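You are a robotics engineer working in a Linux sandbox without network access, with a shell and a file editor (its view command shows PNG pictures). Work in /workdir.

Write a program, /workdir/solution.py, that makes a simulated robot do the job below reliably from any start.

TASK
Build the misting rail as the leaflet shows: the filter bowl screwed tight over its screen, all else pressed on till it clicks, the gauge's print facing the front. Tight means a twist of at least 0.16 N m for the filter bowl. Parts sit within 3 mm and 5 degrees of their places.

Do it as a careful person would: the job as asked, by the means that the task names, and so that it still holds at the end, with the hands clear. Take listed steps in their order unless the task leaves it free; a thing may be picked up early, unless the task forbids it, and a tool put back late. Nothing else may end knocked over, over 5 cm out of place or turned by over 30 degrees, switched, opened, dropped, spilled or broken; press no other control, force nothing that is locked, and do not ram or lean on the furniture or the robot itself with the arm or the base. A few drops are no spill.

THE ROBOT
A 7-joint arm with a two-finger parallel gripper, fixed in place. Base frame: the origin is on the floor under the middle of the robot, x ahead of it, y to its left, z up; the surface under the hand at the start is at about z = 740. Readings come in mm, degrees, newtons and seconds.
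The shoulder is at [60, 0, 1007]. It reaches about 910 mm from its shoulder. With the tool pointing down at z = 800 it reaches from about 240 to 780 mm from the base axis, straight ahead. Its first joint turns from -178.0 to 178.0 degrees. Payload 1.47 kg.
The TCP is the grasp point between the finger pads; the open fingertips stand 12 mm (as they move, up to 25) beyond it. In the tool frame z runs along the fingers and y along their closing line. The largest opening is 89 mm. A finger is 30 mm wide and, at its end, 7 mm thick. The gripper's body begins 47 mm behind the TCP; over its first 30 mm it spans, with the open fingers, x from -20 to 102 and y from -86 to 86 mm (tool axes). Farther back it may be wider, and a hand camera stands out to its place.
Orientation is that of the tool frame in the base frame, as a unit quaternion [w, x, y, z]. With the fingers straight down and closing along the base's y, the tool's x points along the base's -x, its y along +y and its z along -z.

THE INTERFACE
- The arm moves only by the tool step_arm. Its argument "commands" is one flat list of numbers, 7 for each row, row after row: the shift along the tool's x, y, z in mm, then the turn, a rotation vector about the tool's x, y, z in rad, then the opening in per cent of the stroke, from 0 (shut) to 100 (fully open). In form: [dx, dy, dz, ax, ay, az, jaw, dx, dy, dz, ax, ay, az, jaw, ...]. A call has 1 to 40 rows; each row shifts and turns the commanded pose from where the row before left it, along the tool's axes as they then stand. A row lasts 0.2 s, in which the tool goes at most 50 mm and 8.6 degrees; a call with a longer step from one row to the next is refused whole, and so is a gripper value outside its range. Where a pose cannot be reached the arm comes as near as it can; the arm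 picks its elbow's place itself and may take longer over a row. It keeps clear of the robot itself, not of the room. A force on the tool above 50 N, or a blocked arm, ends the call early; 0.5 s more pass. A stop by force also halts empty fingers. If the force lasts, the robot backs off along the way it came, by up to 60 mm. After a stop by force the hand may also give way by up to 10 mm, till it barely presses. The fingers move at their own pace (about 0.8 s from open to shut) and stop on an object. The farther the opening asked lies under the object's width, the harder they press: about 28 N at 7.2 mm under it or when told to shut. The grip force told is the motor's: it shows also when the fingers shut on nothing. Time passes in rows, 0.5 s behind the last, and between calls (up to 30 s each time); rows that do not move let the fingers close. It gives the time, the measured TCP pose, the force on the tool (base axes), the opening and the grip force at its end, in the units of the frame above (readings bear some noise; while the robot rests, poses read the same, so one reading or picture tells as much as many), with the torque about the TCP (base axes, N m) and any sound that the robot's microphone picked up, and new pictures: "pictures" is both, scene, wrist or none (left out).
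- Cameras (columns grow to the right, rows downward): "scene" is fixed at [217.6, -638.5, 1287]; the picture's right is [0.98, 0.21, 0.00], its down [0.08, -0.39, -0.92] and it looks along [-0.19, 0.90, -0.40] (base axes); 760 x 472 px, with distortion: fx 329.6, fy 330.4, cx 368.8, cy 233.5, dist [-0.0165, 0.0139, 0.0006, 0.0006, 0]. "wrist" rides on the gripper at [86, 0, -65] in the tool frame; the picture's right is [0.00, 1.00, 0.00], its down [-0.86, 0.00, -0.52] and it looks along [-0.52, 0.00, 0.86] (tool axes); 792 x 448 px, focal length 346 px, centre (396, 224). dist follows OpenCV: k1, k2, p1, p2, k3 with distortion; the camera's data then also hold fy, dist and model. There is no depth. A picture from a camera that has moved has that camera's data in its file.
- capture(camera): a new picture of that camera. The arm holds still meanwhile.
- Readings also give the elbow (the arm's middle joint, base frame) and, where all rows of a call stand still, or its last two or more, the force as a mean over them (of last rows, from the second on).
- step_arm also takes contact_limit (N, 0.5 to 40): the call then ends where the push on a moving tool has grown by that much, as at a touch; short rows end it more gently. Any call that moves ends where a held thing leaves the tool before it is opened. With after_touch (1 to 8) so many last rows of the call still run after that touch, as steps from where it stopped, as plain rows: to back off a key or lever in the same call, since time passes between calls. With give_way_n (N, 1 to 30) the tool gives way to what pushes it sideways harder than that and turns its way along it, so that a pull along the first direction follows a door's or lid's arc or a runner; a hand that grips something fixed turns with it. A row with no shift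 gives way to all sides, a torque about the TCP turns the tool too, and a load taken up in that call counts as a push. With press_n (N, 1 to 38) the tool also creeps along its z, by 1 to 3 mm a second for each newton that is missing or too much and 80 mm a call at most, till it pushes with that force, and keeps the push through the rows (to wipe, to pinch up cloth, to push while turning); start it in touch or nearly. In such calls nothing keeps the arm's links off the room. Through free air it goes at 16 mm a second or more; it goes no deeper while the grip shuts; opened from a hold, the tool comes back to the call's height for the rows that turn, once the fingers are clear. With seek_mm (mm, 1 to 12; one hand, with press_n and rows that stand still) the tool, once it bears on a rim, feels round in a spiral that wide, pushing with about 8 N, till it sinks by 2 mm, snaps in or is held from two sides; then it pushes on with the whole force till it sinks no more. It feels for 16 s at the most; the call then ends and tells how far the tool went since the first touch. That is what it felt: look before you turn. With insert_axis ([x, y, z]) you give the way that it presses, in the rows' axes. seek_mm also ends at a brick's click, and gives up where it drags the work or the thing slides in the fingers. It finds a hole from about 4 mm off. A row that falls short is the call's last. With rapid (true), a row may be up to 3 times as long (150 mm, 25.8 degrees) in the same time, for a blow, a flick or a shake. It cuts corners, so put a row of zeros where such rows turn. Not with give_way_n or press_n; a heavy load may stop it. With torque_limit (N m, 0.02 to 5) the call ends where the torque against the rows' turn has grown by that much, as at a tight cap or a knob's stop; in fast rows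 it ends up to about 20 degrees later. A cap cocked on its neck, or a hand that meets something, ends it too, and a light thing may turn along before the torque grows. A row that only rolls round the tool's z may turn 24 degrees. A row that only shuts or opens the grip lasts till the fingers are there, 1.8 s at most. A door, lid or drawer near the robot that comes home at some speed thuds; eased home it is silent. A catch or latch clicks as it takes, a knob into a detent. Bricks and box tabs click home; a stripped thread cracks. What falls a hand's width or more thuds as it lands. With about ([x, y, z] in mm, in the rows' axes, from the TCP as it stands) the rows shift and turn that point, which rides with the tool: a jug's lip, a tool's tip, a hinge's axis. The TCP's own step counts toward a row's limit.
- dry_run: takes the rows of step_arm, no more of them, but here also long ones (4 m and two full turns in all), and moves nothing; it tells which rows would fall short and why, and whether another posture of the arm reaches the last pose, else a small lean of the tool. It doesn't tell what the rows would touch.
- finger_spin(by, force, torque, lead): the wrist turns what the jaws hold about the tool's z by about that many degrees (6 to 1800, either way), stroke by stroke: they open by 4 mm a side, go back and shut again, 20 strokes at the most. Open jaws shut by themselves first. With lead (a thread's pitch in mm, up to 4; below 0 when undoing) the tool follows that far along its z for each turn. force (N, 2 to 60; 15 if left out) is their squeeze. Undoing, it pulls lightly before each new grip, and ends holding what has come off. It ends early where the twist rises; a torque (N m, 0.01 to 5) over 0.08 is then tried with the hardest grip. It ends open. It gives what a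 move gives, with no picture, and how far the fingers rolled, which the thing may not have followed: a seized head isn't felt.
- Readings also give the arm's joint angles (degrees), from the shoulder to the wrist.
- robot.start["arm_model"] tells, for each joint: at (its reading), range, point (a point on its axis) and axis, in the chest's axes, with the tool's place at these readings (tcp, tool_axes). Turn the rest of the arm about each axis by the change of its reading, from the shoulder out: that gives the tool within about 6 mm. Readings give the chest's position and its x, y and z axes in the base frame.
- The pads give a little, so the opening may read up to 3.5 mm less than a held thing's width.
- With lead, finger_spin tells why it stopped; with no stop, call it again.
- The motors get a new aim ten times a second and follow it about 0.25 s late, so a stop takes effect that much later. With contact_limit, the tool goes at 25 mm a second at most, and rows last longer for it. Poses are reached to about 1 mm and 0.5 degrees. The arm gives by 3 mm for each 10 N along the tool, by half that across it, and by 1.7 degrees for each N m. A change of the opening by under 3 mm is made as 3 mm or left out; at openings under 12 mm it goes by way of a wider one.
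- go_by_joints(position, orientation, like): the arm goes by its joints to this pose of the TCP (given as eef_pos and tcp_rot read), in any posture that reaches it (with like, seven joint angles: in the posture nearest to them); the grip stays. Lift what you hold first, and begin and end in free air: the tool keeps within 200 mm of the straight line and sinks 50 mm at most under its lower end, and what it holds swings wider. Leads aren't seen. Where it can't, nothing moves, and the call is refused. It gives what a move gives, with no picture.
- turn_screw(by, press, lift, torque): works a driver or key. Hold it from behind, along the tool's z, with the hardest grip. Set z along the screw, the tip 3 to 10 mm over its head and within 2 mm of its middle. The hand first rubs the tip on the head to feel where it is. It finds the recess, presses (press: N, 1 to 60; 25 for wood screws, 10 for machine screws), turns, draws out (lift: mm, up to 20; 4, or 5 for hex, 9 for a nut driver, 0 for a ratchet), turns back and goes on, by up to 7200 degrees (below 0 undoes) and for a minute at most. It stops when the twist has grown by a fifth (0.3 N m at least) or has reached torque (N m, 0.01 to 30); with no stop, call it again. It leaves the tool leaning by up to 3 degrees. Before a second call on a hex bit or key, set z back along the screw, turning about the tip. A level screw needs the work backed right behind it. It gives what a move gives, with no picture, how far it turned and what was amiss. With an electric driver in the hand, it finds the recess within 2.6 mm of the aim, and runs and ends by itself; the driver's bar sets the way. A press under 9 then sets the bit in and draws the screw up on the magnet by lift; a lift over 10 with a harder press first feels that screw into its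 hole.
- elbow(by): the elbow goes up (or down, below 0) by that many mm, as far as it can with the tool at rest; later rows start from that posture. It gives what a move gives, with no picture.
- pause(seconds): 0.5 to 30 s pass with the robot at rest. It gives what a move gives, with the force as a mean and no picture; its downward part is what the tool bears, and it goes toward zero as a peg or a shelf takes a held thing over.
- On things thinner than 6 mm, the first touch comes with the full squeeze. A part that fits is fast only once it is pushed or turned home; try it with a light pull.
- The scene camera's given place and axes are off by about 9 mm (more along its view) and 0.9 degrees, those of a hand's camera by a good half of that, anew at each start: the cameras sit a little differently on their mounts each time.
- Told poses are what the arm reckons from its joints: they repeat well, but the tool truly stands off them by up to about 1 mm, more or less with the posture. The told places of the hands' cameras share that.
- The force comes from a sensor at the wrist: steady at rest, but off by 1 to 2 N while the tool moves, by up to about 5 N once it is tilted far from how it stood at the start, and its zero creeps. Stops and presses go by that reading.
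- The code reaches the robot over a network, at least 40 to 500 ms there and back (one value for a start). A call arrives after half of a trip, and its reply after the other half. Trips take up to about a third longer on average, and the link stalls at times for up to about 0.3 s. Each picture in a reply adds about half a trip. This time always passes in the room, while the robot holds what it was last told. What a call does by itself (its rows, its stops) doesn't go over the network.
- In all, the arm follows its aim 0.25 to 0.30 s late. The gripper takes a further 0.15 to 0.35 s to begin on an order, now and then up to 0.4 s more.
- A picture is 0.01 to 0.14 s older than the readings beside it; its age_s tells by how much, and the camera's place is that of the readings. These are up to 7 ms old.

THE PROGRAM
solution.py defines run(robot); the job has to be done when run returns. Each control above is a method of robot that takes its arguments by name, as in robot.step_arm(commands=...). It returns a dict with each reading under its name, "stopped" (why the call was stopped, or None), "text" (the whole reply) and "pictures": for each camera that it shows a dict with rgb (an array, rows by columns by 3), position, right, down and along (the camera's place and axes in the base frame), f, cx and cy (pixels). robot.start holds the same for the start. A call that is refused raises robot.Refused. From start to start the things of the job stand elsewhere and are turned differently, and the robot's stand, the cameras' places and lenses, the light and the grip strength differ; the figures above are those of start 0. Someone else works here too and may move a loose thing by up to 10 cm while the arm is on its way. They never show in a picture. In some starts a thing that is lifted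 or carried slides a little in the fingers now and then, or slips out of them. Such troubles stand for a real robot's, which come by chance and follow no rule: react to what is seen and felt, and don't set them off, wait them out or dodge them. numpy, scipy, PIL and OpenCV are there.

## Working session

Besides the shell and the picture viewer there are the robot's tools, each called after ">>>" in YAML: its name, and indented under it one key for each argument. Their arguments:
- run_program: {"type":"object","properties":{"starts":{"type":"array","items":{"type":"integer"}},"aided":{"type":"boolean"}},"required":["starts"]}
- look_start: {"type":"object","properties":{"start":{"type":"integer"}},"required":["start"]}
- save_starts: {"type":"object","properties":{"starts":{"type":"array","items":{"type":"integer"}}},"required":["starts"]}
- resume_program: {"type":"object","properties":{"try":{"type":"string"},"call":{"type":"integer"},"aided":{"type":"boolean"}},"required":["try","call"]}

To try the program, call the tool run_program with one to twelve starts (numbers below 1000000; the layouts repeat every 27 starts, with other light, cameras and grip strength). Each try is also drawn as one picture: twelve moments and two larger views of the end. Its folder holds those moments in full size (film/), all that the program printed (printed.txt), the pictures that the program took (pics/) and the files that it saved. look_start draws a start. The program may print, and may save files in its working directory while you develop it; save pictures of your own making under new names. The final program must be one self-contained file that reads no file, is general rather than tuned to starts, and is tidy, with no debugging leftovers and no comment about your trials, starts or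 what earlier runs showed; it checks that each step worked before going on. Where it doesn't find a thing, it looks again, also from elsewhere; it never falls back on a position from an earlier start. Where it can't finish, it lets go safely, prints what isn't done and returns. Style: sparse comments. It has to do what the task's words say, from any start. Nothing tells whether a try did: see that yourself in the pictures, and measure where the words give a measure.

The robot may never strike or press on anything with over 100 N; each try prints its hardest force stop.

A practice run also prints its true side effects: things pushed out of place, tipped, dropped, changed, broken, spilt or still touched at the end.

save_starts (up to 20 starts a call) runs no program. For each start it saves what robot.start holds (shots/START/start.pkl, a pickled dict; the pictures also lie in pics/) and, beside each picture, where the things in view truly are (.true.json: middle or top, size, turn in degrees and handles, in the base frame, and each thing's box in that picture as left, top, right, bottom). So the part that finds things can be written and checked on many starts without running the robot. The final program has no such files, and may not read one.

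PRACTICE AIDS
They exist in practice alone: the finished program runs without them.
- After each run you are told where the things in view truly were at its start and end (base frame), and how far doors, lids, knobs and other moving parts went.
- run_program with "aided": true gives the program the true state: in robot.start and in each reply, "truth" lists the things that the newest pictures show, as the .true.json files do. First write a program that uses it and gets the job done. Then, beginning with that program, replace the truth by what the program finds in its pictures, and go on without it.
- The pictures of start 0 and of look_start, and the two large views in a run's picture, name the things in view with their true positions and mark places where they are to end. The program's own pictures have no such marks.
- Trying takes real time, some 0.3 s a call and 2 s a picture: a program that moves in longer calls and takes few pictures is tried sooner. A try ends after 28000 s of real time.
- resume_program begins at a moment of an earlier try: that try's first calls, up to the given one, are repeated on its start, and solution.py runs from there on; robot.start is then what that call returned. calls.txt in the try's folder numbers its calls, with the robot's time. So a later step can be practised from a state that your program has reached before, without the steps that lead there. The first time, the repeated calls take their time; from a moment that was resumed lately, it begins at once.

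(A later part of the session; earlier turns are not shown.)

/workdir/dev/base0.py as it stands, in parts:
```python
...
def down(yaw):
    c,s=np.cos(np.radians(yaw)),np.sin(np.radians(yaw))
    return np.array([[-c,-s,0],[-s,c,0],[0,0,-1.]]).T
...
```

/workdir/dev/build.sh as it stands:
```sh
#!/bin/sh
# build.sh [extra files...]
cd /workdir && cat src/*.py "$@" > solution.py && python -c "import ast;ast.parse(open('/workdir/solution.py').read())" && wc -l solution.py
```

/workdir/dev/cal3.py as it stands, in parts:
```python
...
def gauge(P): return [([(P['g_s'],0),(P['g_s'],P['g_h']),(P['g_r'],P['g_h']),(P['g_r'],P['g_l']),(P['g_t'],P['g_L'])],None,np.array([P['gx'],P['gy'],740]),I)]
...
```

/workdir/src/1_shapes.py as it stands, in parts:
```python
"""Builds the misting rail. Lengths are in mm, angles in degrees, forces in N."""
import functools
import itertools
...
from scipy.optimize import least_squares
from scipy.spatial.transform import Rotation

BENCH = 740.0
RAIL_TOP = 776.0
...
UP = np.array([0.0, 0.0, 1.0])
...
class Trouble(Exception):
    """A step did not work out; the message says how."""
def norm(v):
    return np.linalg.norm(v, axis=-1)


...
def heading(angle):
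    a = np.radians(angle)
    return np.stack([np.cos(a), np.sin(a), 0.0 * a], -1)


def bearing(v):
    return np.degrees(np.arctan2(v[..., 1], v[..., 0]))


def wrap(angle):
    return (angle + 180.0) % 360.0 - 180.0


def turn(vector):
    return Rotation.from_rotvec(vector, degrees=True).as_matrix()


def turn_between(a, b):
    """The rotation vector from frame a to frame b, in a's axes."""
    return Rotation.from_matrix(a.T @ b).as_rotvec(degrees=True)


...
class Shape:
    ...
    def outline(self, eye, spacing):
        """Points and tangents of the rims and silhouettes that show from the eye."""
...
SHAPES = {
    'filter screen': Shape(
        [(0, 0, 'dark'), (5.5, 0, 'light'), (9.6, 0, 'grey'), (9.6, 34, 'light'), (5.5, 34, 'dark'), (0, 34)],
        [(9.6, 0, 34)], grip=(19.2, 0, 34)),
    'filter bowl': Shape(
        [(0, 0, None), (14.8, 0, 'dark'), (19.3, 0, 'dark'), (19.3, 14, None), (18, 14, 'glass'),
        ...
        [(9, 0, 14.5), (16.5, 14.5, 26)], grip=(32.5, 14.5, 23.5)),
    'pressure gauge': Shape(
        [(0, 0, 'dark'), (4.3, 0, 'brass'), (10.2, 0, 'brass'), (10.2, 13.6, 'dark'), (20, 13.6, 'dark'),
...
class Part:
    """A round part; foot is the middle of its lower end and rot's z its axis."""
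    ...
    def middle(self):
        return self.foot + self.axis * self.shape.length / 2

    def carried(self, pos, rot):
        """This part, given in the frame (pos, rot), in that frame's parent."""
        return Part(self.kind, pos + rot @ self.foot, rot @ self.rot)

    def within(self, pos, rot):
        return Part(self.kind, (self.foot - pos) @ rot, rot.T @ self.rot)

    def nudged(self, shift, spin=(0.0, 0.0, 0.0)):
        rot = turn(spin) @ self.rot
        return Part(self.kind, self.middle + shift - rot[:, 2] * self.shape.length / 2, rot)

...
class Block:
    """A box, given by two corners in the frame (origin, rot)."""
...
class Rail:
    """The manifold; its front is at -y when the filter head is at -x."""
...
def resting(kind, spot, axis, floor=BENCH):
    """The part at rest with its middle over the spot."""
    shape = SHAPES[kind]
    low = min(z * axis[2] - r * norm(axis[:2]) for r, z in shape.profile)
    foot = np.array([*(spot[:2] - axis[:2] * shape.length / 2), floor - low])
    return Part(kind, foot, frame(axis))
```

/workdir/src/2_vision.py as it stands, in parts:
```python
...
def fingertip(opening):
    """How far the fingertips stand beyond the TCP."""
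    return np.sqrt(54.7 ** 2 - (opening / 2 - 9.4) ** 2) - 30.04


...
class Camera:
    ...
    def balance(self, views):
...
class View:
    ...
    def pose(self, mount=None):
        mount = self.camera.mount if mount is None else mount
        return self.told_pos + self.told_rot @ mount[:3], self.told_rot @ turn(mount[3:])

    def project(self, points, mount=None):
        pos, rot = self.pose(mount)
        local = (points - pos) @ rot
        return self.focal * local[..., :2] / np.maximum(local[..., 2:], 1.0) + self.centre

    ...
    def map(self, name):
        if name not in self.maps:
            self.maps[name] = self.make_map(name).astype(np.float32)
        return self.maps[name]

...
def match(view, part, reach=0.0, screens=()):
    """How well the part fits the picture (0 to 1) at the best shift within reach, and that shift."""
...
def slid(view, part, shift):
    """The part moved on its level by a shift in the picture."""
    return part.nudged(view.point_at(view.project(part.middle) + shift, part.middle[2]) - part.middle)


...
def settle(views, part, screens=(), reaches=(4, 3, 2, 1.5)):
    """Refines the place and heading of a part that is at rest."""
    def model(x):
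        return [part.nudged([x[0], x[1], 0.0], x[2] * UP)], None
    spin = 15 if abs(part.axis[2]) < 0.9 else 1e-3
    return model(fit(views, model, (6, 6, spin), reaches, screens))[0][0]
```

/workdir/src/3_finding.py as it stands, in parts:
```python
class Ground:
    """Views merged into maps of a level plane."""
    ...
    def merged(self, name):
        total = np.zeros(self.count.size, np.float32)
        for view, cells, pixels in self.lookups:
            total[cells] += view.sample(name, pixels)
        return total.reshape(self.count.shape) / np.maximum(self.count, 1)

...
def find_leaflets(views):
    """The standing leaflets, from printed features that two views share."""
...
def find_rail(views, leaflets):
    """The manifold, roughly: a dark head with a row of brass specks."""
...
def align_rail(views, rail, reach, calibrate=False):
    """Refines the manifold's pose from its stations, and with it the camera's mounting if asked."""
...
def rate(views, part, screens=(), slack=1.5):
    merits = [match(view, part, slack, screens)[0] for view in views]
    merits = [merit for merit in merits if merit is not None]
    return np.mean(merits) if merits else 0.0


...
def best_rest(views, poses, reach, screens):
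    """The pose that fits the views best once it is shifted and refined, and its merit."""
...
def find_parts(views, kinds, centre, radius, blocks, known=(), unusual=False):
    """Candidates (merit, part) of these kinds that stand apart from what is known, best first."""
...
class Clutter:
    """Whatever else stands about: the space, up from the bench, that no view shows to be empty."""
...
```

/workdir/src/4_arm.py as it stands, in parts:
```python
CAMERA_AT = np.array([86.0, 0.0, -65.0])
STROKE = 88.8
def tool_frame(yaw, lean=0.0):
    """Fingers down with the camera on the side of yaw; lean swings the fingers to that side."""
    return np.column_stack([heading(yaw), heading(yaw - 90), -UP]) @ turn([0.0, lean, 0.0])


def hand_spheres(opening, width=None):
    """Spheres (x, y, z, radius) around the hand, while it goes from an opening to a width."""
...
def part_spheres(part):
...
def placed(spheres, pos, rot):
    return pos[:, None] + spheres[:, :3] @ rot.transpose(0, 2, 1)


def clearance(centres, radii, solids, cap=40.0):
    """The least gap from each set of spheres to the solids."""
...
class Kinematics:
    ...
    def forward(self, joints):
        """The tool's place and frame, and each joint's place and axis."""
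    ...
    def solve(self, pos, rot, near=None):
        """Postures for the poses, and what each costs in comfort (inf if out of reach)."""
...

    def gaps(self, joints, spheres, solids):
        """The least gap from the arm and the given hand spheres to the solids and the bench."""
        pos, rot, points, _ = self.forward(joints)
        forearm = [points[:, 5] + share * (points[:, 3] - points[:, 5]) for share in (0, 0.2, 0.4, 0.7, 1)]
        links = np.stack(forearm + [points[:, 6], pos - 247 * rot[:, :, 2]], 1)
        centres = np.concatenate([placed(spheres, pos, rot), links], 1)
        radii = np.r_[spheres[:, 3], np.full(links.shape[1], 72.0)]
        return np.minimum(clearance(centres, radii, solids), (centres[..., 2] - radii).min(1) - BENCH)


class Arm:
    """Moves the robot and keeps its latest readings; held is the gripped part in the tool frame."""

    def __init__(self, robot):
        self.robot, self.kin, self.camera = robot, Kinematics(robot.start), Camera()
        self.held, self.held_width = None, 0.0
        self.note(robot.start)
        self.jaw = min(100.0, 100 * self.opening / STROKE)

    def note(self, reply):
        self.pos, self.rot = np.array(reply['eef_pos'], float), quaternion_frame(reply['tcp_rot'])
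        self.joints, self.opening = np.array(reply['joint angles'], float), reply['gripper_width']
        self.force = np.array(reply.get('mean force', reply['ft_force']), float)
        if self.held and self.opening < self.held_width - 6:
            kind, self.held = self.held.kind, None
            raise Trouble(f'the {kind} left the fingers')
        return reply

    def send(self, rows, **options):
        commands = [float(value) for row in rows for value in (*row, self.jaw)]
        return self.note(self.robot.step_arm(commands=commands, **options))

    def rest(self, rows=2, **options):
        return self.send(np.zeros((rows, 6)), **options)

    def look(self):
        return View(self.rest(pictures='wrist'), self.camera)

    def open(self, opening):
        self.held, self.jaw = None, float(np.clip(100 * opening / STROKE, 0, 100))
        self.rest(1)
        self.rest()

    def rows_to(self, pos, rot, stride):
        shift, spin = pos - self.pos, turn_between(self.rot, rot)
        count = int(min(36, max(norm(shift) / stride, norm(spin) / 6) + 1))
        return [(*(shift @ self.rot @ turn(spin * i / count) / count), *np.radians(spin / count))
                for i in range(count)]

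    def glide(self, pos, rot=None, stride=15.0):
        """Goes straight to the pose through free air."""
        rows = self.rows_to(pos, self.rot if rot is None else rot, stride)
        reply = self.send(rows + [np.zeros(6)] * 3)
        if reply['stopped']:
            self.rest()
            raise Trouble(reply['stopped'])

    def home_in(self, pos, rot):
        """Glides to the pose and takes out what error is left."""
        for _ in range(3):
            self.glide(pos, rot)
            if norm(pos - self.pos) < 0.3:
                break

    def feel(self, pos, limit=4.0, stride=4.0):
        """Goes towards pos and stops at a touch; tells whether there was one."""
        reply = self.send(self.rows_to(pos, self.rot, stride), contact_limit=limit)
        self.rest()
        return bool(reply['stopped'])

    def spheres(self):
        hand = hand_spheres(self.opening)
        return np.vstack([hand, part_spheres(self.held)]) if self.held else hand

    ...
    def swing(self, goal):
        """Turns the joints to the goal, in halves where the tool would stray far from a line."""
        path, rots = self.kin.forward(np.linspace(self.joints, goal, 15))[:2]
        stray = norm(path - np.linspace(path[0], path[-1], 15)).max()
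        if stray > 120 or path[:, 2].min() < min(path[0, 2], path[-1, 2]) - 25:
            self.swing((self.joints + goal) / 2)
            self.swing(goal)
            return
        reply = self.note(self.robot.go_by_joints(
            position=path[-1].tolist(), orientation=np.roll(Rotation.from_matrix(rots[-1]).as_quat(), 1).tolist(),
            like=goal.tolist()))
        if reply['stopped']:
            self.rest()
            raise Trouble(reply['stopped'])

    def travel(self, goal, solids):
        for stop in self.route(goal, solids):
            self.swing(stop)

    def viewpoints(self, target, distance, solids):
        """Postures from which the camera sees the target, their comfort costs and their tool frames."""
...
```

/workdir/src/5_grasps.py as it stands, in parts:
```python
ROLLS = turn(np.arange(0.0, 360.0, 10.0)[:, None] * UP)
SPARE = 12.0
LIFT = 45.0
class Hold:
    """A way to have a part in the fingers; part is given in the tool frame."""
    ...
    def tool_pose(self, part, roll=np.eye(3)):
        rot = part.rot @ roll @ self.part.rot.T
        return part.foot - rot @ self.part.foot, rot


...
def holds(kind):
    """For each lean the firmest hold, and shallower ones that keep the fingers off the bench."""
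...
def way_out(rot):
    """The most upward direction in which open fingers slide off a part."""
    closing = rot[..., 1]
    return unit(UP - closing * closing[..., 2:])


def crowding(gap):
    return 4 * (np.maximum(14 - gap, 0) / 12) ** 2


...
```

```bash
cd /workdir && python - <<'E'
p='src/4_arm.py'; s=open(p).read()
a=s.index("    def gaps(self"); b=s.index("class Arm:")
s=s[:a]+'''    def spheres(self, joints, hand):
        """Centres and radii of spheres around the forearm, the wrist and the hand."""
        pos, rot, points, axes = self.forward(joints)
        wrist, across = points[:, 5], axes[:, 5]
        back = axes[:, 4] * np.sign(((points[:, 3] - wrist) * axes[:, 4]).sum(1))[:, None]
        links = [(wrist + side * across, 48) for side in (-70, -25, 25, 70)]
        links += [(wrist + up * back + side * across, 52) for up in (70, 140) for side in (-45, 45)]
        links += [(wrist + 230 * back, 65), (points[:, 3], 80), (pos - 247 * rot[:, :, 2], 54)]
        centres = np.concatenate([placed(hand, pos, rot), np.stack([at for at, _ in links], 1)], 1)
        return centres, np.r_[hand[:, 3], [radius for _, radius in links]]

    def gaps(self, joints, hand, solids):
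        """The least gap from the arm and the given hand spheres to the solids and the bench."""
        centres, radii = self.spheres(joints, hand)
        return np.minimum(clearance(centres, radii, solids), (centres[..., 2] - radii).min(1) - BENCH)

    def reach_down(self, height):
        """How far from the shoulder the tool can point straight down at this height."""
        radii = np.arange(500.0, 800.0, 2.0)
        pos = [*self.shoulder[:2], height] + radii[:, None] * heading(0.0)
        return radii[np.isfinite(self.solve(pos, np.tile(tool_frame(0.0), (len(pos), 1, 1)))[1])].max()

    def radius(self, points):
        return norm((points - self.shoulder)[..., :2])


'''+s[b:]
s=s.replace("""        self.held, self.held_width = None, 0.0
""","""        self.held, self.held_width, self.clicks = None, 0.0, 0
""")
s=s.replace("""        if self.held and self.opening < self.held_width - 6:
""","""        self.clicks += any(word in str(reply.get('heard')) for word in ('snap', 'click'))
        if self.held and self.opening < self.held_width - 6:
""")
s=s.replace('''    def send(self, rows, **options):
        commands = [float(value) for row in rows for value in (*row, self.jaw)]
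        return self.note(self.robot.step_arm(commands=commands, **options))
''','''    def call(self, control, **arguments):
        try:
            return self.note(getattr(self.robot, control)(**arguments))
        except self.robot.Refused as refusal:
            raise Trouble(f'{control} was refused: {refusal}') from None

    def send(self, rows, **options):
        return self.call('step_arm', commands=[float(value) for row in rows for value in (*row, self.jaw)], **options)
''')
s=s.replace('''    def rows_to(self''','''    def shut(self):
        self.open(0.0)

    def rows_to(self''')
s=s.replace('''    def spheres(self):
        hand = hand_spheres''','''    def bear(self, force, zero, until=lambda: False):
        """Goes up or down, giving way sideways, till the tool bears down with that force."""
        for _ in range(25):
            push = self.force - zero
            if until() or (abs(push[2] - force) < 1.2 and norm(push[:2]) < 2.5):
                break
            step = np.clip([0.35, 0.35, 0.8] * (push - force * UP), (-2.5, -2.5, -3), (2.5, 2.5, 10))
            self.send([(*(step @ self.rot), 0, 0, 0), np.zeros(6), np.zeros(6)])

    def spheres(self):
        hand = hand_spheres''')
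s=s.replace('''        reply = self.note(self.robot.go_by_joints(
            position=path[-1].tolist(), orientation=np.roll(Rotation.from_matrix(rots[-1]).as_quat(), 1).tolist(),
            like=goal.tolist()))
''','''        orientation = np.roll(Rotation.from_matrix(rots[-1]).as_quat(), 1)
        reply = self.call('go_by_joints', position=path[-1].tolist(), orientation=orientation.tolist(),
                          like=goal.tolist())
''')
open(p,'w').write(s)

p='src/5_grasps.py'; s=open(p).read()
a=s.index("def crowding")
s=s[:a]+'''def crowding(gap, blocked):
    return np.where(gap > 1, 4 * (np.maximum(14 - gap, 0) / 12) ** 2, blocked)


def grasp_costs(kin, part, ways, obstacles, rolls=ROLLS):
    """For each hold and roll about the part's axis: a cost, and the posture just above the grasp.

    obstacles are pairs of a solid and the cost of being blocked by it.
    """
    poses = [hold.tool_pose(part, rolls) for hold in ways]
    hands = [hand_spheres(hold.width + SPARE, hold.width) for hold in ways]
    centres, radii = np.concatenate([placed(hand, *pose) for hand, pose in zip(hands, poses)]), hands[0][:, 3]
    pos, rot = (np.concatenate(column) for column in zip(*poses))
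    floor = (centres[..., 2] - radii - np.minimum(radii / 4, 8)).min(1) - BENCH
    sideways = np.repeat([0.03 if hold.skew else 0.5 for hold in ways], len(rolls))
    left = np.flatnonzero((floor > 1.5) & (np.abs(rot[:, 2, 1]) < sideways))
    cost, above = np.full(len(pos), np.inf), np.zeros((len(pos), 7))
    joints, cost[left] = kin.solve(pos[left], rot[left])
    joints, left = joints[np.isfinite(cost[left])], left[np.isfinite(cost[left])]
    if len(left):
        out = way_out(rot[left])
        above[left], strain = kin.solve(pos[left] + LIFT * out, rot[left], joints)
        cost[left] = np.maximum(cost[left], strain)
        links, link_radii = kin.spheres(joints, hands[0][:0])
        cost[left[(links[..., 2] - link_radii).min(1) < BENCH + 10]] = np.inf
        for solid, blocked in obstacles:
            gaps = [clearance(centres[left] + rise * out[:, None], radii, [solid], 14)
                    for rise in np.linspace(0, LIFT, 4)]
            cost[left] += crowding(np.min([*gaps, clearance(links, link_radii + 6, [solid], 14)], 0), blocked)
    return cost.reshape(len(ways), -1), above.reshape(len(ways), -1, 7)


def fitting_cost(hold):
    """What counts against fitting a part in this hold; the bowl is screwed on straight from above."""
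    if hold.skew or abs(hold.lean) > (3 if 'bowl' in hold.part.kind else 100):
        return np.inf
    return abs(hold.lean) / 45 + 1.5 * (hold.lean < -25)
'''
open(p,'w').write(s)

p='src/3_finding.py'; s=open(p).read()
s+='''

def read_dial(views, gauge):
    """The gauge turned so that its x runs along the print, from the needle and the scale's ticks."""
    angles = np.arange(0.0, 360.0, 0.5)
    needle, ticks = np.zeros(len(angles)), np.zeros(len(angles))
    for view in views:
        def ring(radii):
            points = gauge.foot + (radii[:, None, None] * heading(angles) + 30 * UP) @ gauge.rot.T
            at = view.project(points).astype(np.float32)
            return cv2.remap(view.map('tone'), at[..., 0], at[..., 1], cv2.INTER_LINEAR).mean(0)
        needle += ring(np.arange(4.0, 11.5, 0.5))[:, 1]
        ticks -= ring(np.arange(13.8, 16.3, 0.4))[:, 0]
    needle = ndimage.gaussian_filter1d(needle - np.median(needle), 4, mode='wrap')
    ticks = ndimage.gaussian_filter1d(ticks, 2, mode='wrap') - ndimage.gaussian_filter1d(ticks, 16, mode='wrap')
    if needle.max() < 0.03:
        raise Trouble("the gauge's print cannot be made out")
    scale = sum(np.roll(ticks, round(-2 * tick)) for tick in np.arange(-45, 226, 22.5))
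    near = np.abs(wrap(angles + 225 - angles[needle.argmax()])) < 10
    return Part(gauge.kind, gauge.foot, gauge.rot @ turn(angles[near][scale[near].argmax()] * UP))


def sight(view, part, reach, screens):
    """The part near its expected place in a close view, and how well it fits there."""
    spins = (0,) if abs(part.axis[2]) > 0.9 else (0, -12, 12, -25, 25)
    return best_rest([view], [part.nudged(0.0, spin * UP) for spin in spins], reach, screens)


def sight_held(view, held):
    """The part in the fingers, which may have slid or tipped, and how well it fits the view."""
    def shown(part):
        return part.carried(view.tool_pos, view.tool_rot)

    def refined(start):
        def moved(x):
            return start.nudged(x[:3], [0.0, x[3], 0.0])
        part = moved(fit([view], lambda x: ([shown(moved(x))], None), (2, 1.5, 2, 4)))
        return rate([view], shown(part)), part

    best = refined(held)
    if best[0] < 0.55:
        slips = [held.nudged([x, 0.0, z], [0.0, tip, 0.0])
                 for x in (-5, 0, 5) for z in (-5, 0, 5, 10) for tip in (-24, -12, 0, 12, 24)]
        slips.sort(key=lambda part: -rate([view], shown(part), slack=2.5))
        best = max([(best[0] + 0.04, best[1])] + [refined(part) for part in slips[:3]], key=lambda f: f[0])
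    return best
'''
open(p,'w').write(s)
E
cat > src/6_bench.py <<'E'


# The leaflet's steps: the part, its station, and its height over the manifold.
STEPS = (('filter screen', 0, 8), ('filter bowl', 0, 1), ('valve wheel', 1, 0), ('pressure gauge', 2, 0),
         ('short riser', 4, 0), ('short riser', 5, 0), ('long riser', 3, 0), ('long riser', 6, 0),
         ('orange nozzle', 4, 55), ('orange nozzle', 5, 55), ('blue nozzle', 3, 95), ('blue nozzle', 6, 95))
MOVABLE = 25.0


class Bench:
    """What is known of the things on the bench, and the plans that follow from it."""

    def __init__(self, kin):
        self.kin = kin
        self.leaflets, self.rail, self.strip, self.clutter = [], None, None, None
        self.loose, self.doubted, self.done = [], [], 0
        self.spots, self.border = np.zeros((0, 3)), None

    def seat(self, step):
        kind, station, height = STEPS[step]
        return Part(kind, self.rail.stations[station].foot + height * UP, self.rail.rot)

    def fitted(self):
        return [self.seat(step) for step in range(self.done)]

    def top(self, station):
        """The uppermost thing at a station."""
        return [self.rail.stations[station],
                *(self.seat(step) for step in range(self.done) if STEPS[step][1] == station)][-1]

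    def fixed(self):
        rail = self.rail.solids + self.fitted() if self.rail else []
        return self.leaflets + rail + ([self.strip] if self.strip else [])

    def solids(self, but=None):
        return self.fixed() + [p for p in self.loose if p is not but] + ([self.clutter] if self.clutter else [])

    def obstacles(self, but=None, loose=np.inf):
        return ([(solid, np.inf) for solid in self.fixed()] + [(self.clutter, 12.0)]
                + [(part, loose) for part in self.loose if part is not but])

    def missing(self):
        kinds = [kind for kind, _, _ in STEPS[self.done:]]
        return [kind for kind in dict.fromkeys(kinds) if kinds.count(kind) > sum(p.kind == kind for p in self.loose)]

    def adopt(self, views, centre, radius, unusual):
        """Takes the missing parts that the views show into the list of loose ones."""
        blocks = self.leaflets + [self.rail.plate, self.rail.body, self.rail.inlet]
        found, strip = find_parts(views, self.missing(), centre, radius, blocks, self.loose + self.fitted(), unusual)
        self.strip = strip or self.strip
        found = [(merit - 0.06 * sum(p.kind == part.kind and norm(p.middle - part.middle) < 15 for p in self.doubted),
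                  part) for merit, part in found]
        for merit, part in sorted(found, key=lambda f: -f[0]):
            spheres = part_spheres(part)
            apart = clearance(spheres[None, :, :3], spheres[:, 3], self.loose)[0] > -5
            if merit > 0.41 and apart and part.kind in self.missing():
                self.loose.append(part)

    def chart(self, views):
        """Notes the clutter, and the bare spots among the kit's things where a part may be set down."""
        self.clutter = Clutter(views, self.fixed() + self.loose)
        corners = [self.rail.plate.corners()] + [p.middle + 25 * heading(np.arange(0.0, 360, 45)) for p in self.loose]
        corners += [self.strip.corners()] if self.strip else []
        self.border = ConvexHull(np.vstack(corners)[:, :2]).equations
        ground = Ground(views, BENCH, self.leaflets)
        bare = (ground.merged('plain') > 0.45) & (ground.count > 0)
        for thing in self.loose + [self.rail.plate]:
            bare |= thing.distance(ground.points) < 25
        points = ground.points[::4, ::4][ndimage.distance_transform_edt(bare)[::4, ::4] * ground.CELL > 30]
        self.spots = points[self.inland(points) > 12]

    def inland(self, points):
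        """How far the points lie inside the area that the kit covers."""
        return -(points[..., :2] @ self.border[:, :2].T + self.border[:, 2]).max(-1)

    def free_spots(self, part, keep_off=()):
        """A few roomy spots in easy reach, the best first."""
        spots, radius = self.spots, self.kin.radius(self.spots)
        room = np.min([solid.distance(spots + height * UP) for solid in [*self.solids(part), *keep_off]
                       for height in (5, 60)], 0)
        merit = (np.minimum(room, 75) + np.minimum(self.inland(spots), 40) / 2 - norm(spots - part.foot) / 40
                 - np.maximum(np.abs(radius - 500) - 90, 0) / 3)
        chosen = []
        for i in np.argsort(-merit):
            if room[i] > 32 and len(chosen) < 4 and all(norm(spots[i] - spot) > 50 for spot in chosen):
                chosen.append(spots[i])
        return chosen

    def plan(self, part, seat=None, keep_off=()):
        """How to take a part to its seat, or without one just out of the way.

        Gives the hold, its roll and posture at the part, and where to set the part down for another grip.
        """
        ways = holds(part.kind)
        firmness = np.array([hold.cost for hold in ways])

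        def costs(pose):
            return grasp_costs(self.kin, pose, ways, self.obstacles(part))[0]

        source, above = grasp_costs(self.kin, part, ways, self.obstacles(part, MOVABLE))
        source, plans = source + firmness[:, None], []
        ending = np.where([hold.skew for hold in ways], np.inf, 0.0)[:, None]
        if seat:
            ending = costs(seat) + np.array([fitting_cost(hold) for hold in ways])[:, None]
            plans.append((source + (ending if 'gauge' in part.kind else ending.min(1, keepdims=True)), None))
        for spot in self.free_spots(part, keep_off):
            if any(total.min() < source.min() + (9 if stop else 6) for total, stop in plans):
                break
            axes = [UP] + ([] if part.axis[2] > 0.9 else list(heading(np.arange(0.0, 360.0, 60.0))))
            stops = [resting(part.kind, spot, axis) for axis in axes]
            there = np.array([costs(stop).min(1) for stop in stops])
            again = there + firmness
            onward = 2 + (again + ending.min(1)).min(1)
            onward = np.minimum(onward, 2 + (again[:, None] + there + onward[:, None]).min((1, 2)))
            plans += [(source + (cost + rest)[:, None], stop) for stop, cost, rest in zip(stops, there, onward)]
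        plans = [plan for plan in plans if np.isfinite(plan[0].min())]
        if not plans:
            raise Trouble(f'there is no way to take the {part.kind}')
        total, stop = min(plans, key=lambda plan: plan[0].min())
        way, roll = np.unravel_index(total.argmin(), total.shape)
        return ways[way], ROLLS[roll], above[way, roll], stop

    def plan_slide(self, reach):
        """The shift that brings the filter head within reach, and the space that the manifold sweeps."""
        rail, line = self.rail, np.arange(-160.0, 161.0, 5.0)
        shifts = np.stack([*np.meshgrid(line, line), np.zeros((len(line),) * 2)], -1).reshape(-1, 3)
        shifts = shifts[self.kin.radius(rail.stations[0].foot + shifts) < reach]
        edge = [(x, y, -30) for x in np.linspace(-167, 177, 24) for y in (-40, 40)]
        edge += [(x, y, -30) for x in (-167, 177) for y in (-20, 0, 20)] + [(-183, 0, -18)]
        edge = rail.origin + np.array(edge) @ rail.rot.T
        swept = (edge + shifts[:, None, None] * np.linspace(0.2, 1, 7)[:, None, None]).reshape(len(shifts), -1, 3)
        cost = norm(shifts) / 15 + np.maximum(self.kin.radius(rail.stations[-1].foot + shifts) - reach, 0) / 15
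        cost += np.maximum(-self.inland(edge + shifts[:, None]).min(1) - 10, 0) / 3
        for solid in self.leaflets + [self.clutter] + ([self.strip] if self.strip else []):
            gap = solid.distance(swept).min(1)
            cost += np.where(gap > min(8, solid.distance(edge).min()), np.maximum(20 - gap, 0) / 5, 60)
        gaps = [part.distance(swept).min(1) for part in self.loose]
        cost += sum(6.0 * (gap < 22) for gap in gaps)
        if cost.min() >= 60:
            raise Trouble('the manifold cannot be drawn nearer')
        best = cost.argmin()
        shift = shifts[best] @ rail.rot
        area = Block(rail.origin, rail.rot, rail.plate.low + np.minimum(shift, 0), rail.plate.high + np.maximum(shift, 0))
        return shifts[best], [part for part, gap in zip(self.loose, gaps) if gap[best] < 22], area
E
cat > src/7_job.py <<'E'


TIGHT = 0.22
PROBES = [np.zeros(3)] + [r * heading(a) for r, n in ((2.2, 6), (4.2, 10)) for a in np.arange(0, 360, 360 / n)]


class Job:
    def __init__(self, robot):
        self.arm = Arm(robot)
        self.kin = self.arm.kin
        self.bench = Bench(self.kin)
        self.last_seen = None

    # Looking

    def sweep(self, first, last):
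        """Pictures of a sector of the bench, from above and then looking outwards."""
        stops = [(yaw, 490, 1190, 31) for yaw in np.arange(first, last + 1, 30.0)]
        stops += [(yaw, 560, 1250, 56) for yaw in np.arange(last - 8, first - 1, -16.0)]
        views = []
        for yaw, radius, height, lean in stops:
            rot = tool_frame(yaw, lean)
            pos = [*self.kin.shoulder[:2], height] + radius * heading(yaw) - rot @ CAMERA_AT
            with contextlib.suppress(Trouble):
                self.arm.travel(self.kin.solve(pos[None], rot[None])[0][0], self.bench.solids())
                views.append(self.arm.look())
        return views

    def look_at(self, targets, distance, solids):
        """A picture of each target, steeply from above and each from another side."""
        views = []
        for target in targets:
            joints, cost, rots, sights = self.arm.viewpoints(target, distance, solids)
            cost = cost + 20 * np.maximum(sights[:, 2] + 0.85, 0) + norm(joints - self.arm.joints) / 300
            cost += sum(2 * np.maximum(rots[:, :, 1] @ view.tool_rot[:, 1] + 0.3, 0) for view in views)
            for goal in joints[cost.argsort()[:4]]:
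                with contextlib.suppress(Trouble):
                    self.arm.travel(goal, solids)
                    views.append(self.arm.look())
                    break
        return views

    def survey(self):
        arm, bench, views = self.arm, self.bench, []
        low_things = Block(np.zeros(3), np.eye(3), (-2000, -2000, 0), (2000, 2000, BENCH + 125))
        arm.open(STROKE)
        for sector in ((-10, 110), (-70, 140)):
            views += self.sweep(*sector)
            arm.camera.balance(views)
            bench.leaflets = find_leaflets(views)
            rough = find_rail(views, bench.leaflets)
            if rough:
                close = self.look_at([rough.stations[i].foot for i in (1, 4, 2)], 260, bench.leaflets + [low_things])
                bench.rail = align_rail(close, rough, 14, calibrate=True) if close else None
            if bench.rail:
                break
        else:
            raise Trouble('the manifold was not found')
        bench.adopt(views + close, bench.rail.origin, 750, unusual=False)
        bench.chart(views + close)
        close += self.look_at([bench.rail.stations[i].foot for i in (5, 0, 3)], 165, bench.solids())
        bench.rail = align_rail(close, bench.rail, 5, calibrate=True) or bench.rail
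        if bench.missing():
            views += close + self.sweep(-25, 125)
            bench.adopt(views, bench.rail.origin, 750, unusual=False)
            bench.chart(views)

    def locate_rail(self):
        bench = self.bench
        for distance, reach in ((200, 14), (300, 22)):
            views = self.look_at([bench.top(i).middle for i in (1, 4)], distance, bench.solids())
            rail = align_rail(views, bench.rail, reach) if views else None
            if rail:
                bench.rail = rail
                return
        raise Trouble('the manifold is not where it was')

    def find(self, kind):
        """A loose part of this kind; one that is lost is looked for nearby, then everywhere."""
        bench = self.bench
        for sector in (None, (-10, 110), (-55, 155)):
            if any(part.kind == kind for part in bench.loose):
                break
            self.arm.open(STROKE if self.arm.pos[2] > BENCH + 160 else self.arm.opening)
            if sector:
                bench.adopt(self.sweep(*sector), bench.rail.origin, 900, unusual=True)
            elif self.last_seen is not None:
                spot = np.array([*self.last_seen[:2], BENCH])
                high = Block(spot, np.eye(3), (-160, -160, 0), (160, 160, 125))
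                bench.adopt(self.look_at([spot] * 3, 330, bench.solids() + [high]), spot, 260, unusual=True)
        parts = [part for part in bench.loose if part.kind == kind]
        if not parts:
            raise Trouble(f'the {kind} was not found')
        ways = holds(kind)
        return min(parts, key=lambda part: grasp_costs(self.kin, part, ways, bench.obstacles(part))[0].min())

    def replace(self, part, seen):
        self.bench.loose[self.bench.loose.index(part)] = seen
        return seen

    def lose(self, part):
        self.bench.loose.remove(part)
        self.bench.doubted.append(part)
        self.last_seen = part.middle
        raise Trouble(f'the {part.kind} is not where it was seen')

    def inspect_gauge(self, gauge):
        views = self.look_at([gauge.middle] * 2, 170, self.bench.solids())
        merit, seen = best_rest(views, [gauge], 12, self.bench.fixed())
        if merit < 0.36:
            self.lose(gauge)
        return self.replace(gauge, read_dial(views, seen))

    # Handling

    def approach(self, above, opening):
        if opening < self.arm.opening:
            self.arm.open(opening)
        self.arm.travel(above, self.bench.solids())
        self.arm.open(opening)

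    def lower(self, pos, rot, slack):
        """Goes down onto a grasp; tells whether it got there."""
        arm = self.arm
        arm.home_in(pos + 0.7 * LIFT * way_out(rot), rot)
        if arm.feel(pos):
            arm.glide(arm.pos + way_out(rot))
        return norm(arm.pos - pos) < slack

    def rise(self):
        self.arm.glide(self.arm.pos + LIFT * (UP if self.arm.held else way_out(self.arm.rot)), stride=8)

    def take(self, part, seat=None, keep_off=()):
        """Picks a part up; gives its hold, and where to set it down if it cannot go to its seat yet."""
        arm, bench = self.arm, self.bench
        if seat and part.kind == 'pressure gauge' and part.axis[2] > 0.9:
            part = self.inspect_gauge(part)
        for _ in range(5):
            hold, roll, above, stop = bench.plan(part, seat, keep_off)
            blockers = [other for other in bench.loose if other is not part
                        and np.isinf(grasp_costs(self.kin, part, [hold], [(other, np.inf)], roll[None])[0].min())]
            if blockers:
                self.move_aside(blockers[0], [self.corridor(part, above), *keep_off])
                continue
            self.approach(above, hold.width + SPARE)
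            merit, seen = sight(arm.look(), part, 14, bench.fixed())
            if merit < 0.36:
                self.lose(part)
            near = norm(seen.middle - part.middle) < 5 and norm(turn_between(seen.rot, part.rot)) < 10
            part = self.replace(part, seen)
            if near:
                break
        else:
            raise Trouble(f'no grasp of the {part.kind} was found')
        if not self.lower(*hold.tool_pose(part, roll), slack=3):
            self.lose(part)
        arm.shut()
        narrowest = min(hold.width, part.shape.grip[0], part.shape.length) if hold.skew else hold.width
        if not narrowest - 4 < arm.opening < hold.width + 3:
            arm.open(hold.width + SPARE)
            self.lose(part)
        bench.loose.remove(part)
        self.last_seen = part.middle
        held = part.within(arm.pos, arm.rot)
        if not hold.skew:
            held = held.nudged([0, -held.middle[1], 0], np.degrees(np.cross(held.axis, held.axis * [1, 0, 1])))
        arm.held, arm.held_width = held, narrowest
        self.rise()
        return Hold(Part(part.kind, hold.part.foot, hold.part.rot @ roll.T), hold.width), stop

    def corridor(self, part, joints):
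        """The space between a part and the wrist that reaches for it."""
        wrist = self.kin.forward(joints[None])[2][0, 5] - part.middle
        return Block(part.middle, turn(bearing(wrist) * UP), (-50, -90, -100), (norm(wrist[:2]) + 80, 90, 200))

    def move_aside(self, part, keep_off):
        self.set_down(*self.take(part, None, keep_off))

    def carry(self, hold, goal, rolls=ROLLS):
        """Brings the held part above a goal; gives the goal as rolled to suit the hand."""
        cost, above = grasp_costs(self.kin, goal, [hold], self.bench.obstacles(), rolls)
        cost = cost[0] + norm(above[0] - self.arm.joints) / 300
        if not np.isfinite(cost.min()):
            raise Trouble(f'the {goal.kind} cannot be brought to its place')
        self.arm.travel(above[0, cost.argmin()], self.bench.solids())
        self.last_seen = goal.middle
        return Part(goal.kind, goal.foot, goal.rot @ rolls[cost.argmin()])

    def check_held(self, view):
        merit, held = sight_held(view, self.arm.held)
        if merit > 0.33:
            self.arm.held = held

    def aim(self, goal, height):
        """Puts the held part right over the goal."""
        rot = goal.rot @ self.arm.held.rot.T
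        self.arm.home_in(goal.foot + height * UP - rot @ self.arm.held.foot, rot)

    def let_go(self, zero):
        self.arm.bear(0.5, zero)
        self.arm.open(self.arm.opening + SPARE)
        self.rise()

    def set_down(self, hold, stop):
        arm = self.arm
        stop = self.carry(hold, stop)
        if not hold.skew:
            self.check_held(arm.look())
        self.aim(stop, 15)
        zero = arm.force
        arm.feel(arm.pos - 24 * UP, limit=3)
        self.bench.loose.append(resting(stop.kind, arm.held.carried(arm.pos, arm.rot).middle, stop.axis))
        self.let_go(zero)

    # Fitting

    def sight_support(self, station):
        """Where the thing that takes the held part stands, against where it was expected."""
        arm, bench = self.arm, self.bench
        support, start = bench.top(station), arm.pos
        level = np.cross(arm.rot[:, 1], UP)
        for aside in (0, -30, 30):
            pos = start + aside * level
            joints, cost = self.kin.solve(pos[None], arm.rot[None], arm.joints)
            if aside and (np.isinf(cost[0]) or self.kin.gaps(joints, arm.spheres(), bench.solids())[0] < 4):
                continue
            if aside:
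                arm.glide(pos)
            view = arm.look()
            self.check_held(view)
            screens = [arm.held.carried(view.tool_pos, view.tool_rot)]
            if outline(view, support, screens)[2] > 0.8:
                merit, shift = match(view, support, 6, screens)
                if merit and merit > 0.3:
                    return settle([view], slid(view, support, shift), screens, (3, 2, 1.5)).foot - support.foot, view
        raise Trouble('the place on the manifold cannot be seen')

    def seat_held(self, seat, clear, slack):
        """Lowers the held part onto its place, feeling round for it if need be; gives the force at rest."""
        arm = self.arm

        def height():
            return arm.held.carried(arm.pos, arm.rot).foot[2] - seat.foot[2]

        for probe in PROBES:
            self.aim(seat.nudged(probe), clear)
            zero = arm.force
            arm.feel(arm.pos - (clear + 3) * UP, limit=3)
            arm.bear(5, zero, lambda: height() < -4)
            if height() < slack:
                return zero
            arm.bear(0, zero)
            arm.glide(arm.pos + (clear - height()) * UP)
        raise Trouble(f'the {seat.kind} does not go onto its place')

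    def press_home(self, zero, force):
        """Presses till a click; tells whether there was one."""
        arm = self.arm
        clicks, lowest = arm.clicks, arm.pos[2] - 4
        arm.bear(force, zero, lambda: arm.clicks > clicks or arm.pos[2] < lowest)
        return arm.clicks > clicks

    def press_on_top(self, seat):
        """Presses a part home with the shut fingers."""
        arm = self.arm
        tips = [Hold(Part(seat.kind, [0, 0, fingertip(0)] + rot @ [-15 * np.sign(lean) / 2, 0, -seat.shape.length], rot), 0.0)
                for lean in (0, 15, -15, 30, -30) for rot in [turn([0.0, 180.0 - lean, 0.0])]]
        cost, above = grasp_costs(self.kin, seat, tips, self.bench.obstacles())
        cost += [[abs(hold.lean) / 5] for hold in tips] + norm(above - arm.joints) / 300
        way, roll = np.unravel_index(cost.argmin(), cost.shape)
        if np.isinf(cost.min()):
            return False
        pos, rot = tips[way].tool_pose(seat, ROLLS[roll])
        arm.shut()
        arm.travel(above[way, roll], self.bench.solids() + [seat])
        arm.home_in(pos + 12 * UP, rot)
        zero, clicks = arm.force, arm.clicks
        if arm.feel(pos - 6 * UP):
            self.press_home(zero, 36)
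            arm.bear(0, zero)
        self.rise()
        return arm.clicks > clicks

    def screw_tight(self):
        """Screws the bowl down from where it rests on its thread; tells whether it is tight and home."""
        arm = self.arm
        start, arm.held, tight = arm.pos[2], None, False
        for _ in range(4):
            reply = arm.call('finger_spin', by=700, force=15, torque=TIGHT, lead=2)
            arm.jaw = 100 * arm.opening / STROKE
            tight = 'torque asked' in str(reply['stopped'])
            if tight:
                break
        self.rise()
        return tight

    def fit(self, hold):
        arm, bench = self.arm, self.bench
        kind, station, _ = STEPS[bench.done]
        seat, support = bench.seat(bench.done), bench.top(station)
        clear = support.foot[2] + support.shape.length - seat.foot[2] + 5
        raised = max(clear + 12 - LIFT, 0) * UP
        keyed = kind == 'pressure gauge'
        seat = self.carry(hold, seat.nudged(raised), ROLLS[:1] if keyed else ROLLS).nudged(-raised)
        for again in (True, False):
            offset, view = self.sight_support(station)
            if keyed:
                arm.held = read_dial([view], arm.held.carried(view.tool_pos, view.tool_rot)).within(view.tool_pos, view.tool_rot)
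            if again:
                self.aim(seat.nudged(offset), clear + 12)
        seat, clicks = seat.nudged(offset), arm.clicks
        zero = self.seat_held(seat, clear, 10 if kind == 'filter bowl' else 5)
        if kind == 'filter bowl':
            home = self.screw_tight()
        elif kind == 'filter screen':
            self.press_home(zero, 9)
            self.let_go(zero)
            home = True
        else:
            home = arm.clicks > clicks or self.press_home(zero, 30)
            self.let_go(zero)
            home = home or self.press_on_top(seat)
        if not home:
            bench.loose.append(seat)
            raise Trouble(f'the {kind} did not go home')
        bench.done += 1

    def draw_rail_nearer(self):
        """Slides the manifold till the hand can stand straight over the filter head."""
        arm, bench = self.arm, self.bench
        reach = self.kin.reach_down(RAIL_TOP + 110)
        if self.kin.radius(bench.rail.stations[0].foot) < reach - 3:
            return
        shift, blockers, area = bench.plan_slide(reach - 12)
        for part in blockers:
            self.move_aside(part, [area])
        rail, width = bench.rail, 42.0
        hand, options = hand_spheres(width + 2 * SPARE, width), []
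        others = [solid for solid in bench.solids() if solid not in rail.solids]
        for along, way, lean in itertools.product(range(-100, 121, 20), (0, 180), (0, -15, 15, -30, 30)):
            rot = tool_frame(rail.pose[2] + way, lean)
            pos = rail.origin + along * rail.rot[:, 0] - (23 - 0.25 * abs(lean)) * UP - fingertip(width) * rot[:, 2]
            poses = np.array([pos + LIFT * UP, pos, pos + shift / 2, pos + shift, pos + shift + LIFT * UP])
            joints, cost = self.kin.solve(poses, np.tile(rot, (len(poses), 1, 1)))
            gap = clearance(*self.kin.spheres(joints, hand), others).min()
            options.append((cost.max() + abs(along) / 10 + abs(lean) / 15 + crowding(gap - 4, np.inf), joints[0], pos, rot))
        cost, above, pos, rot = min(options, key=lambda option: option[0])
        if np.isinf(cost):
            raise Trouble('the manifold cannot be gripped')
        self.approach(above, width + 2 * SPARE)
        zero = arm.force
        if not self.lower(pos, rot, slack=4):
            raise Trouble('the fingers did not get round the manifold')
        arm.shut()
        start = arm.pos
        if abs(arm.opening - width) < 6:
            for _ in range(3):
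                if norm((start + shift - arm.pos)[:2]) > 3:
                    arm.glide(arm.pos + (start + shift - arm.pos) * [1, 1, 0], stride=4)
                    arm.bear(0, zero)
            bench.rail = Rail(*(rail.pose + (arm.pos - start) * [1, 1, 0]))
        arm.open(width + 2 * SPARE)
        self.rise()
        self.locate_rail()
        if self.kin.radius(bench.rail.stations[0].foot) > reach - 3:
            raise Trouble('the filter head is still too far')

    def next_step(self):
        bench = self.bench
        if bench.done == 0:
            self.draw_rail_nearer()
        for _ in range(4):
            hold, stop = self.take(self.find(STEPS[bench.done][0]), bench.seat(bench.done))
            if stop is None:
                return self.fit(hold)
            self.set_down(hold, stop)
        raise Trouble('no grip was found in which to fit the part')

    def recover(self):
        """Backs off, and sets down what is still held."""
        arm = self.arm
        with contextlib.suppress(Trouble):
            arm.rest()
            arm.feel(arm.pos + LIFT * UP, limit=12)
        if arm.held:
            hold, part = Hold(arm.held, arm.held_width), arm.held.carried(arm.pos, arm.rot)
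            axes = [UP, *heading(np.arange(0.0, 360.0, 60.0))]
            for spot, axis in itertools.product(self.bench.free_spots(part), axes):
                with contextlib.suppress(Trouble):
                    if arm.held:
                        self.set_down(hold, resting(part.kind, spot, axis))

    def build(self):
        self.survey()
        setbacks = 0
        while self.bench.done < len(STEPS):
            try:
                self.next_step()
                setbacks = 0
            except Trouble as trouble:
                print(f'{STEPS[self.bench.done][0]}: {trouble}')
                self.recover()
                setbacks += 1
                if setbacks == 6:
                    raise


def run(robot):
    job = Job(robot)
    try:
        job.build()
    except Trouble as trouble:
        print(f'Stopped: {trouble}. Not fitted:', ', '.join(kind for kind, _, _ in STEPS[job.bench.done:]))
    with contextlib.suppress(Trouble):
        job.arm.glide(job.arm.pos + 60 * UP)
E
sed -i 's/^import functools/import contextlib\nimport functools/; s/^from scipy.spatial.transform/from scipy.spatial import ConvexHull\nfrom scipy.spatial.transform/' src/1_shapes.py
cat > dev/debug.py <<'E'


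import pickle as _pk, time as _tm, traceback as _tb
np.set_printoptions(precision=1, suppress=True, linewidth=200)
_LOG, _J = [], []
def _say(*a): print(f"[{_J[0].arm.clock:.0f}]", *a, flush=True)
def _fmt(x):
    if isinstance(x, Part): return f"{x.kind}@{x.foot.round(1)}" + ('' if x.axis[2] > .9999 else f"/{x.axis.round(2).tolist()}")
    if isinstance(x, Hold): return f"hold({'skew ' if x.skew else ''}{x.lean:.0f},w{x.width:.0f},c{x.cost:.1f})"
    if isinstance(x, (tuple, list)): return '(' + ' '.join(_fmt(y) for y in x) + ')'
    if isinstance(x, np.ndarray): return str(x.round(1)) if x.ndim == 1 and len(x) < 4 else '.'
    if isinstance(x, (float, np.floating)): return f"{x:.2f}"
    return str(x) if isinstance(x, (int, str, bool, np.bool_)) or x is None else '.'
_note = Arm.note
def _n(self, reply):
    self.clock = reply['clock']
    if _J and (reply.get('heard') or (reply.get('stopped') and 'changed by as much' not in reply['stopped'])): _say('   !', reply.get('heard'), reply.get('stopped'))
    return _note(self, reply)
Arm.note = _n
_rest = Arm.rest
def _r(self, rows=2, **o):
    reply = _rest(self, rows, **o)
    if o.get('pictures'):
        e = {k: v for k, v in reply.items() if k != 'text'}; e['pictures'] = {'wrist': dict(reply['pictures']['wrist'])}
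        e['pictures']['wrist']['rgb'] = cv2.imencode('.png', reply['pictures']['wrist']['rgb'])[1]
        h = self.held; b = _J[0].bench
        e['dev'] = dict(held=h and (h.kind, h.foot, h.rot), mount=self.camera.mount.copy(), bench=self.camera.bench, done=b.done, rail=b.rail and b.rail.pose,
                        loose=[(p.kind, p.foot, p.rot) for p in b.loose], who=[f.name for f in _tb.extract_stack()[-7:-1]])
        _LOG.append(e); self.npic = len(_LOG) - 1
    return reply
Arm.rest = _r
def _trace(cls, name, args=True, after=None):
    f = getattr(cls, name) if cls else globals()[name]
    def g(*a, **k):
        t = _tm.process_time(); r = f(*a, **k); t = _tm.process_time() - t
        _say(name, _fmt(a[1:] if cls else a) if args else '', '->', _fmt(r), after(*a) if after else '', f"{t:.0f}s" if t > 2 else ''); return r
    setattr(cls, name, g) if cls else globals().__setitem__(name, g)
_trace(Job, 'survey', after=lambda j: f"rail {j.bench.rail.pose} mount {j.arm.camera.mount} lf {len(j.bench.leaflets)//2} spots {len(j.bench.spots)} missing {j.bench.missing()}")
_trace(Bench, 'plan'); _trace(Bench, 'plan_slide'); _trace(Job, 'locate_rail', after=lambda j: j.bench.rail.pose)
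_trace(Bench, 'adopt', False, after=lambda b, *a: b.missing())
_trace(None, 'sight', False, after=lambda *a: f"#{_J[0].arm.npic}")
_sh = sight_held
def sight_held(view, held):
    r = _sh(view, held); R = view.tool_rot
    _say(f"  held #{_J[0].arm.npic} m{r[0]:.2f} dfoot(tool) {r[1].foot - held.foot} tip {turn_between(held.rot, r[1].rot)[1]:.1f}"); return r
_rd = read_dial
def read_dial(views, g):
    r = _rd(views, g); _say(f"  dial {bearing(r.rot[:, 0]):.1f} (was {bearing(g.rot[:, 0]):.1f})"); return r
_trace(Job, 'sight_support', False); _trace(Job, 'press_on_top', False); _trace(Job, 'screw_tight', False, after=lambda j: j.arm.pos[2] - LIFT)
_trace(Job, 'set_down', False, after=lambda j, *a: _fmt(j.bench.loose[-1]))
_shut = Arm.shut
def _s(self): _shut(self); _say('  shut', self.opening)
Arm.shut = _s
_feel = Arm.feel
def _f(self, pos, *a, **k):
    r = _feel(self, pos, *a, **k)
    if r or norm(self.pos - pos) > 1.5 or self.held: _say('  feel', r, 'left', self.pos - pos, 'F', self.force)
    return r
Arm.feel = _f
_bear = Arm.bear
def _b(self, force, zero, *a):
    p, t = self.pos, self.clock; _bear(self, force, zero, *a)
    _say(f'  bear {force}: moved', self.pos - p, 'F', self.force - zero, f'{self.clock - t:.0f}s')
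Arm.bear = _b
_seat = Job.seat_held
def _sd(self, seat, *a):
    r = _seat(self, seat, *a); self.aimed = seat; return r
Job.seat_held = _sd
_lg = Job.let_go
def _l(self, zero):
    a = self.arm; _bear(a, .5, zero)
    if getattr(self, 'aimed', None) and a.held:
        d = a.held.carried(a.pos, a.rot).foot - self.aimed.foot; lv = np.cross(a.rot[:, 1], UP)
        _say(f"  LANDED {a.held.kind} lean {Hold(a.held, 0).lean:.0f} err x {d @ lv:.1f} y {d @ a.rot[:, 1]:.1f} z {d[2]:.1f}"); self.aimed = None
    _lg(self, zero)
Job.let_go = _l
_init = Job.__init__
def _i(self, robot): _init(self, robot); _J[:] = [self]; _LOG.clear()
Job.__init__ = _i
_run = run
def run(robot):
    try: _run(robot)
    except Exception: print(_tb.format_exc())
    finally:
        _pk.dump(_LOG, open('L.pkl', 'wb')); _say('END done', _J[0].bench.done, 'cpu', round(_tm.process_time()))
E
dev/build.sh dev/debug.py
```

```text
1852 solution.py
```

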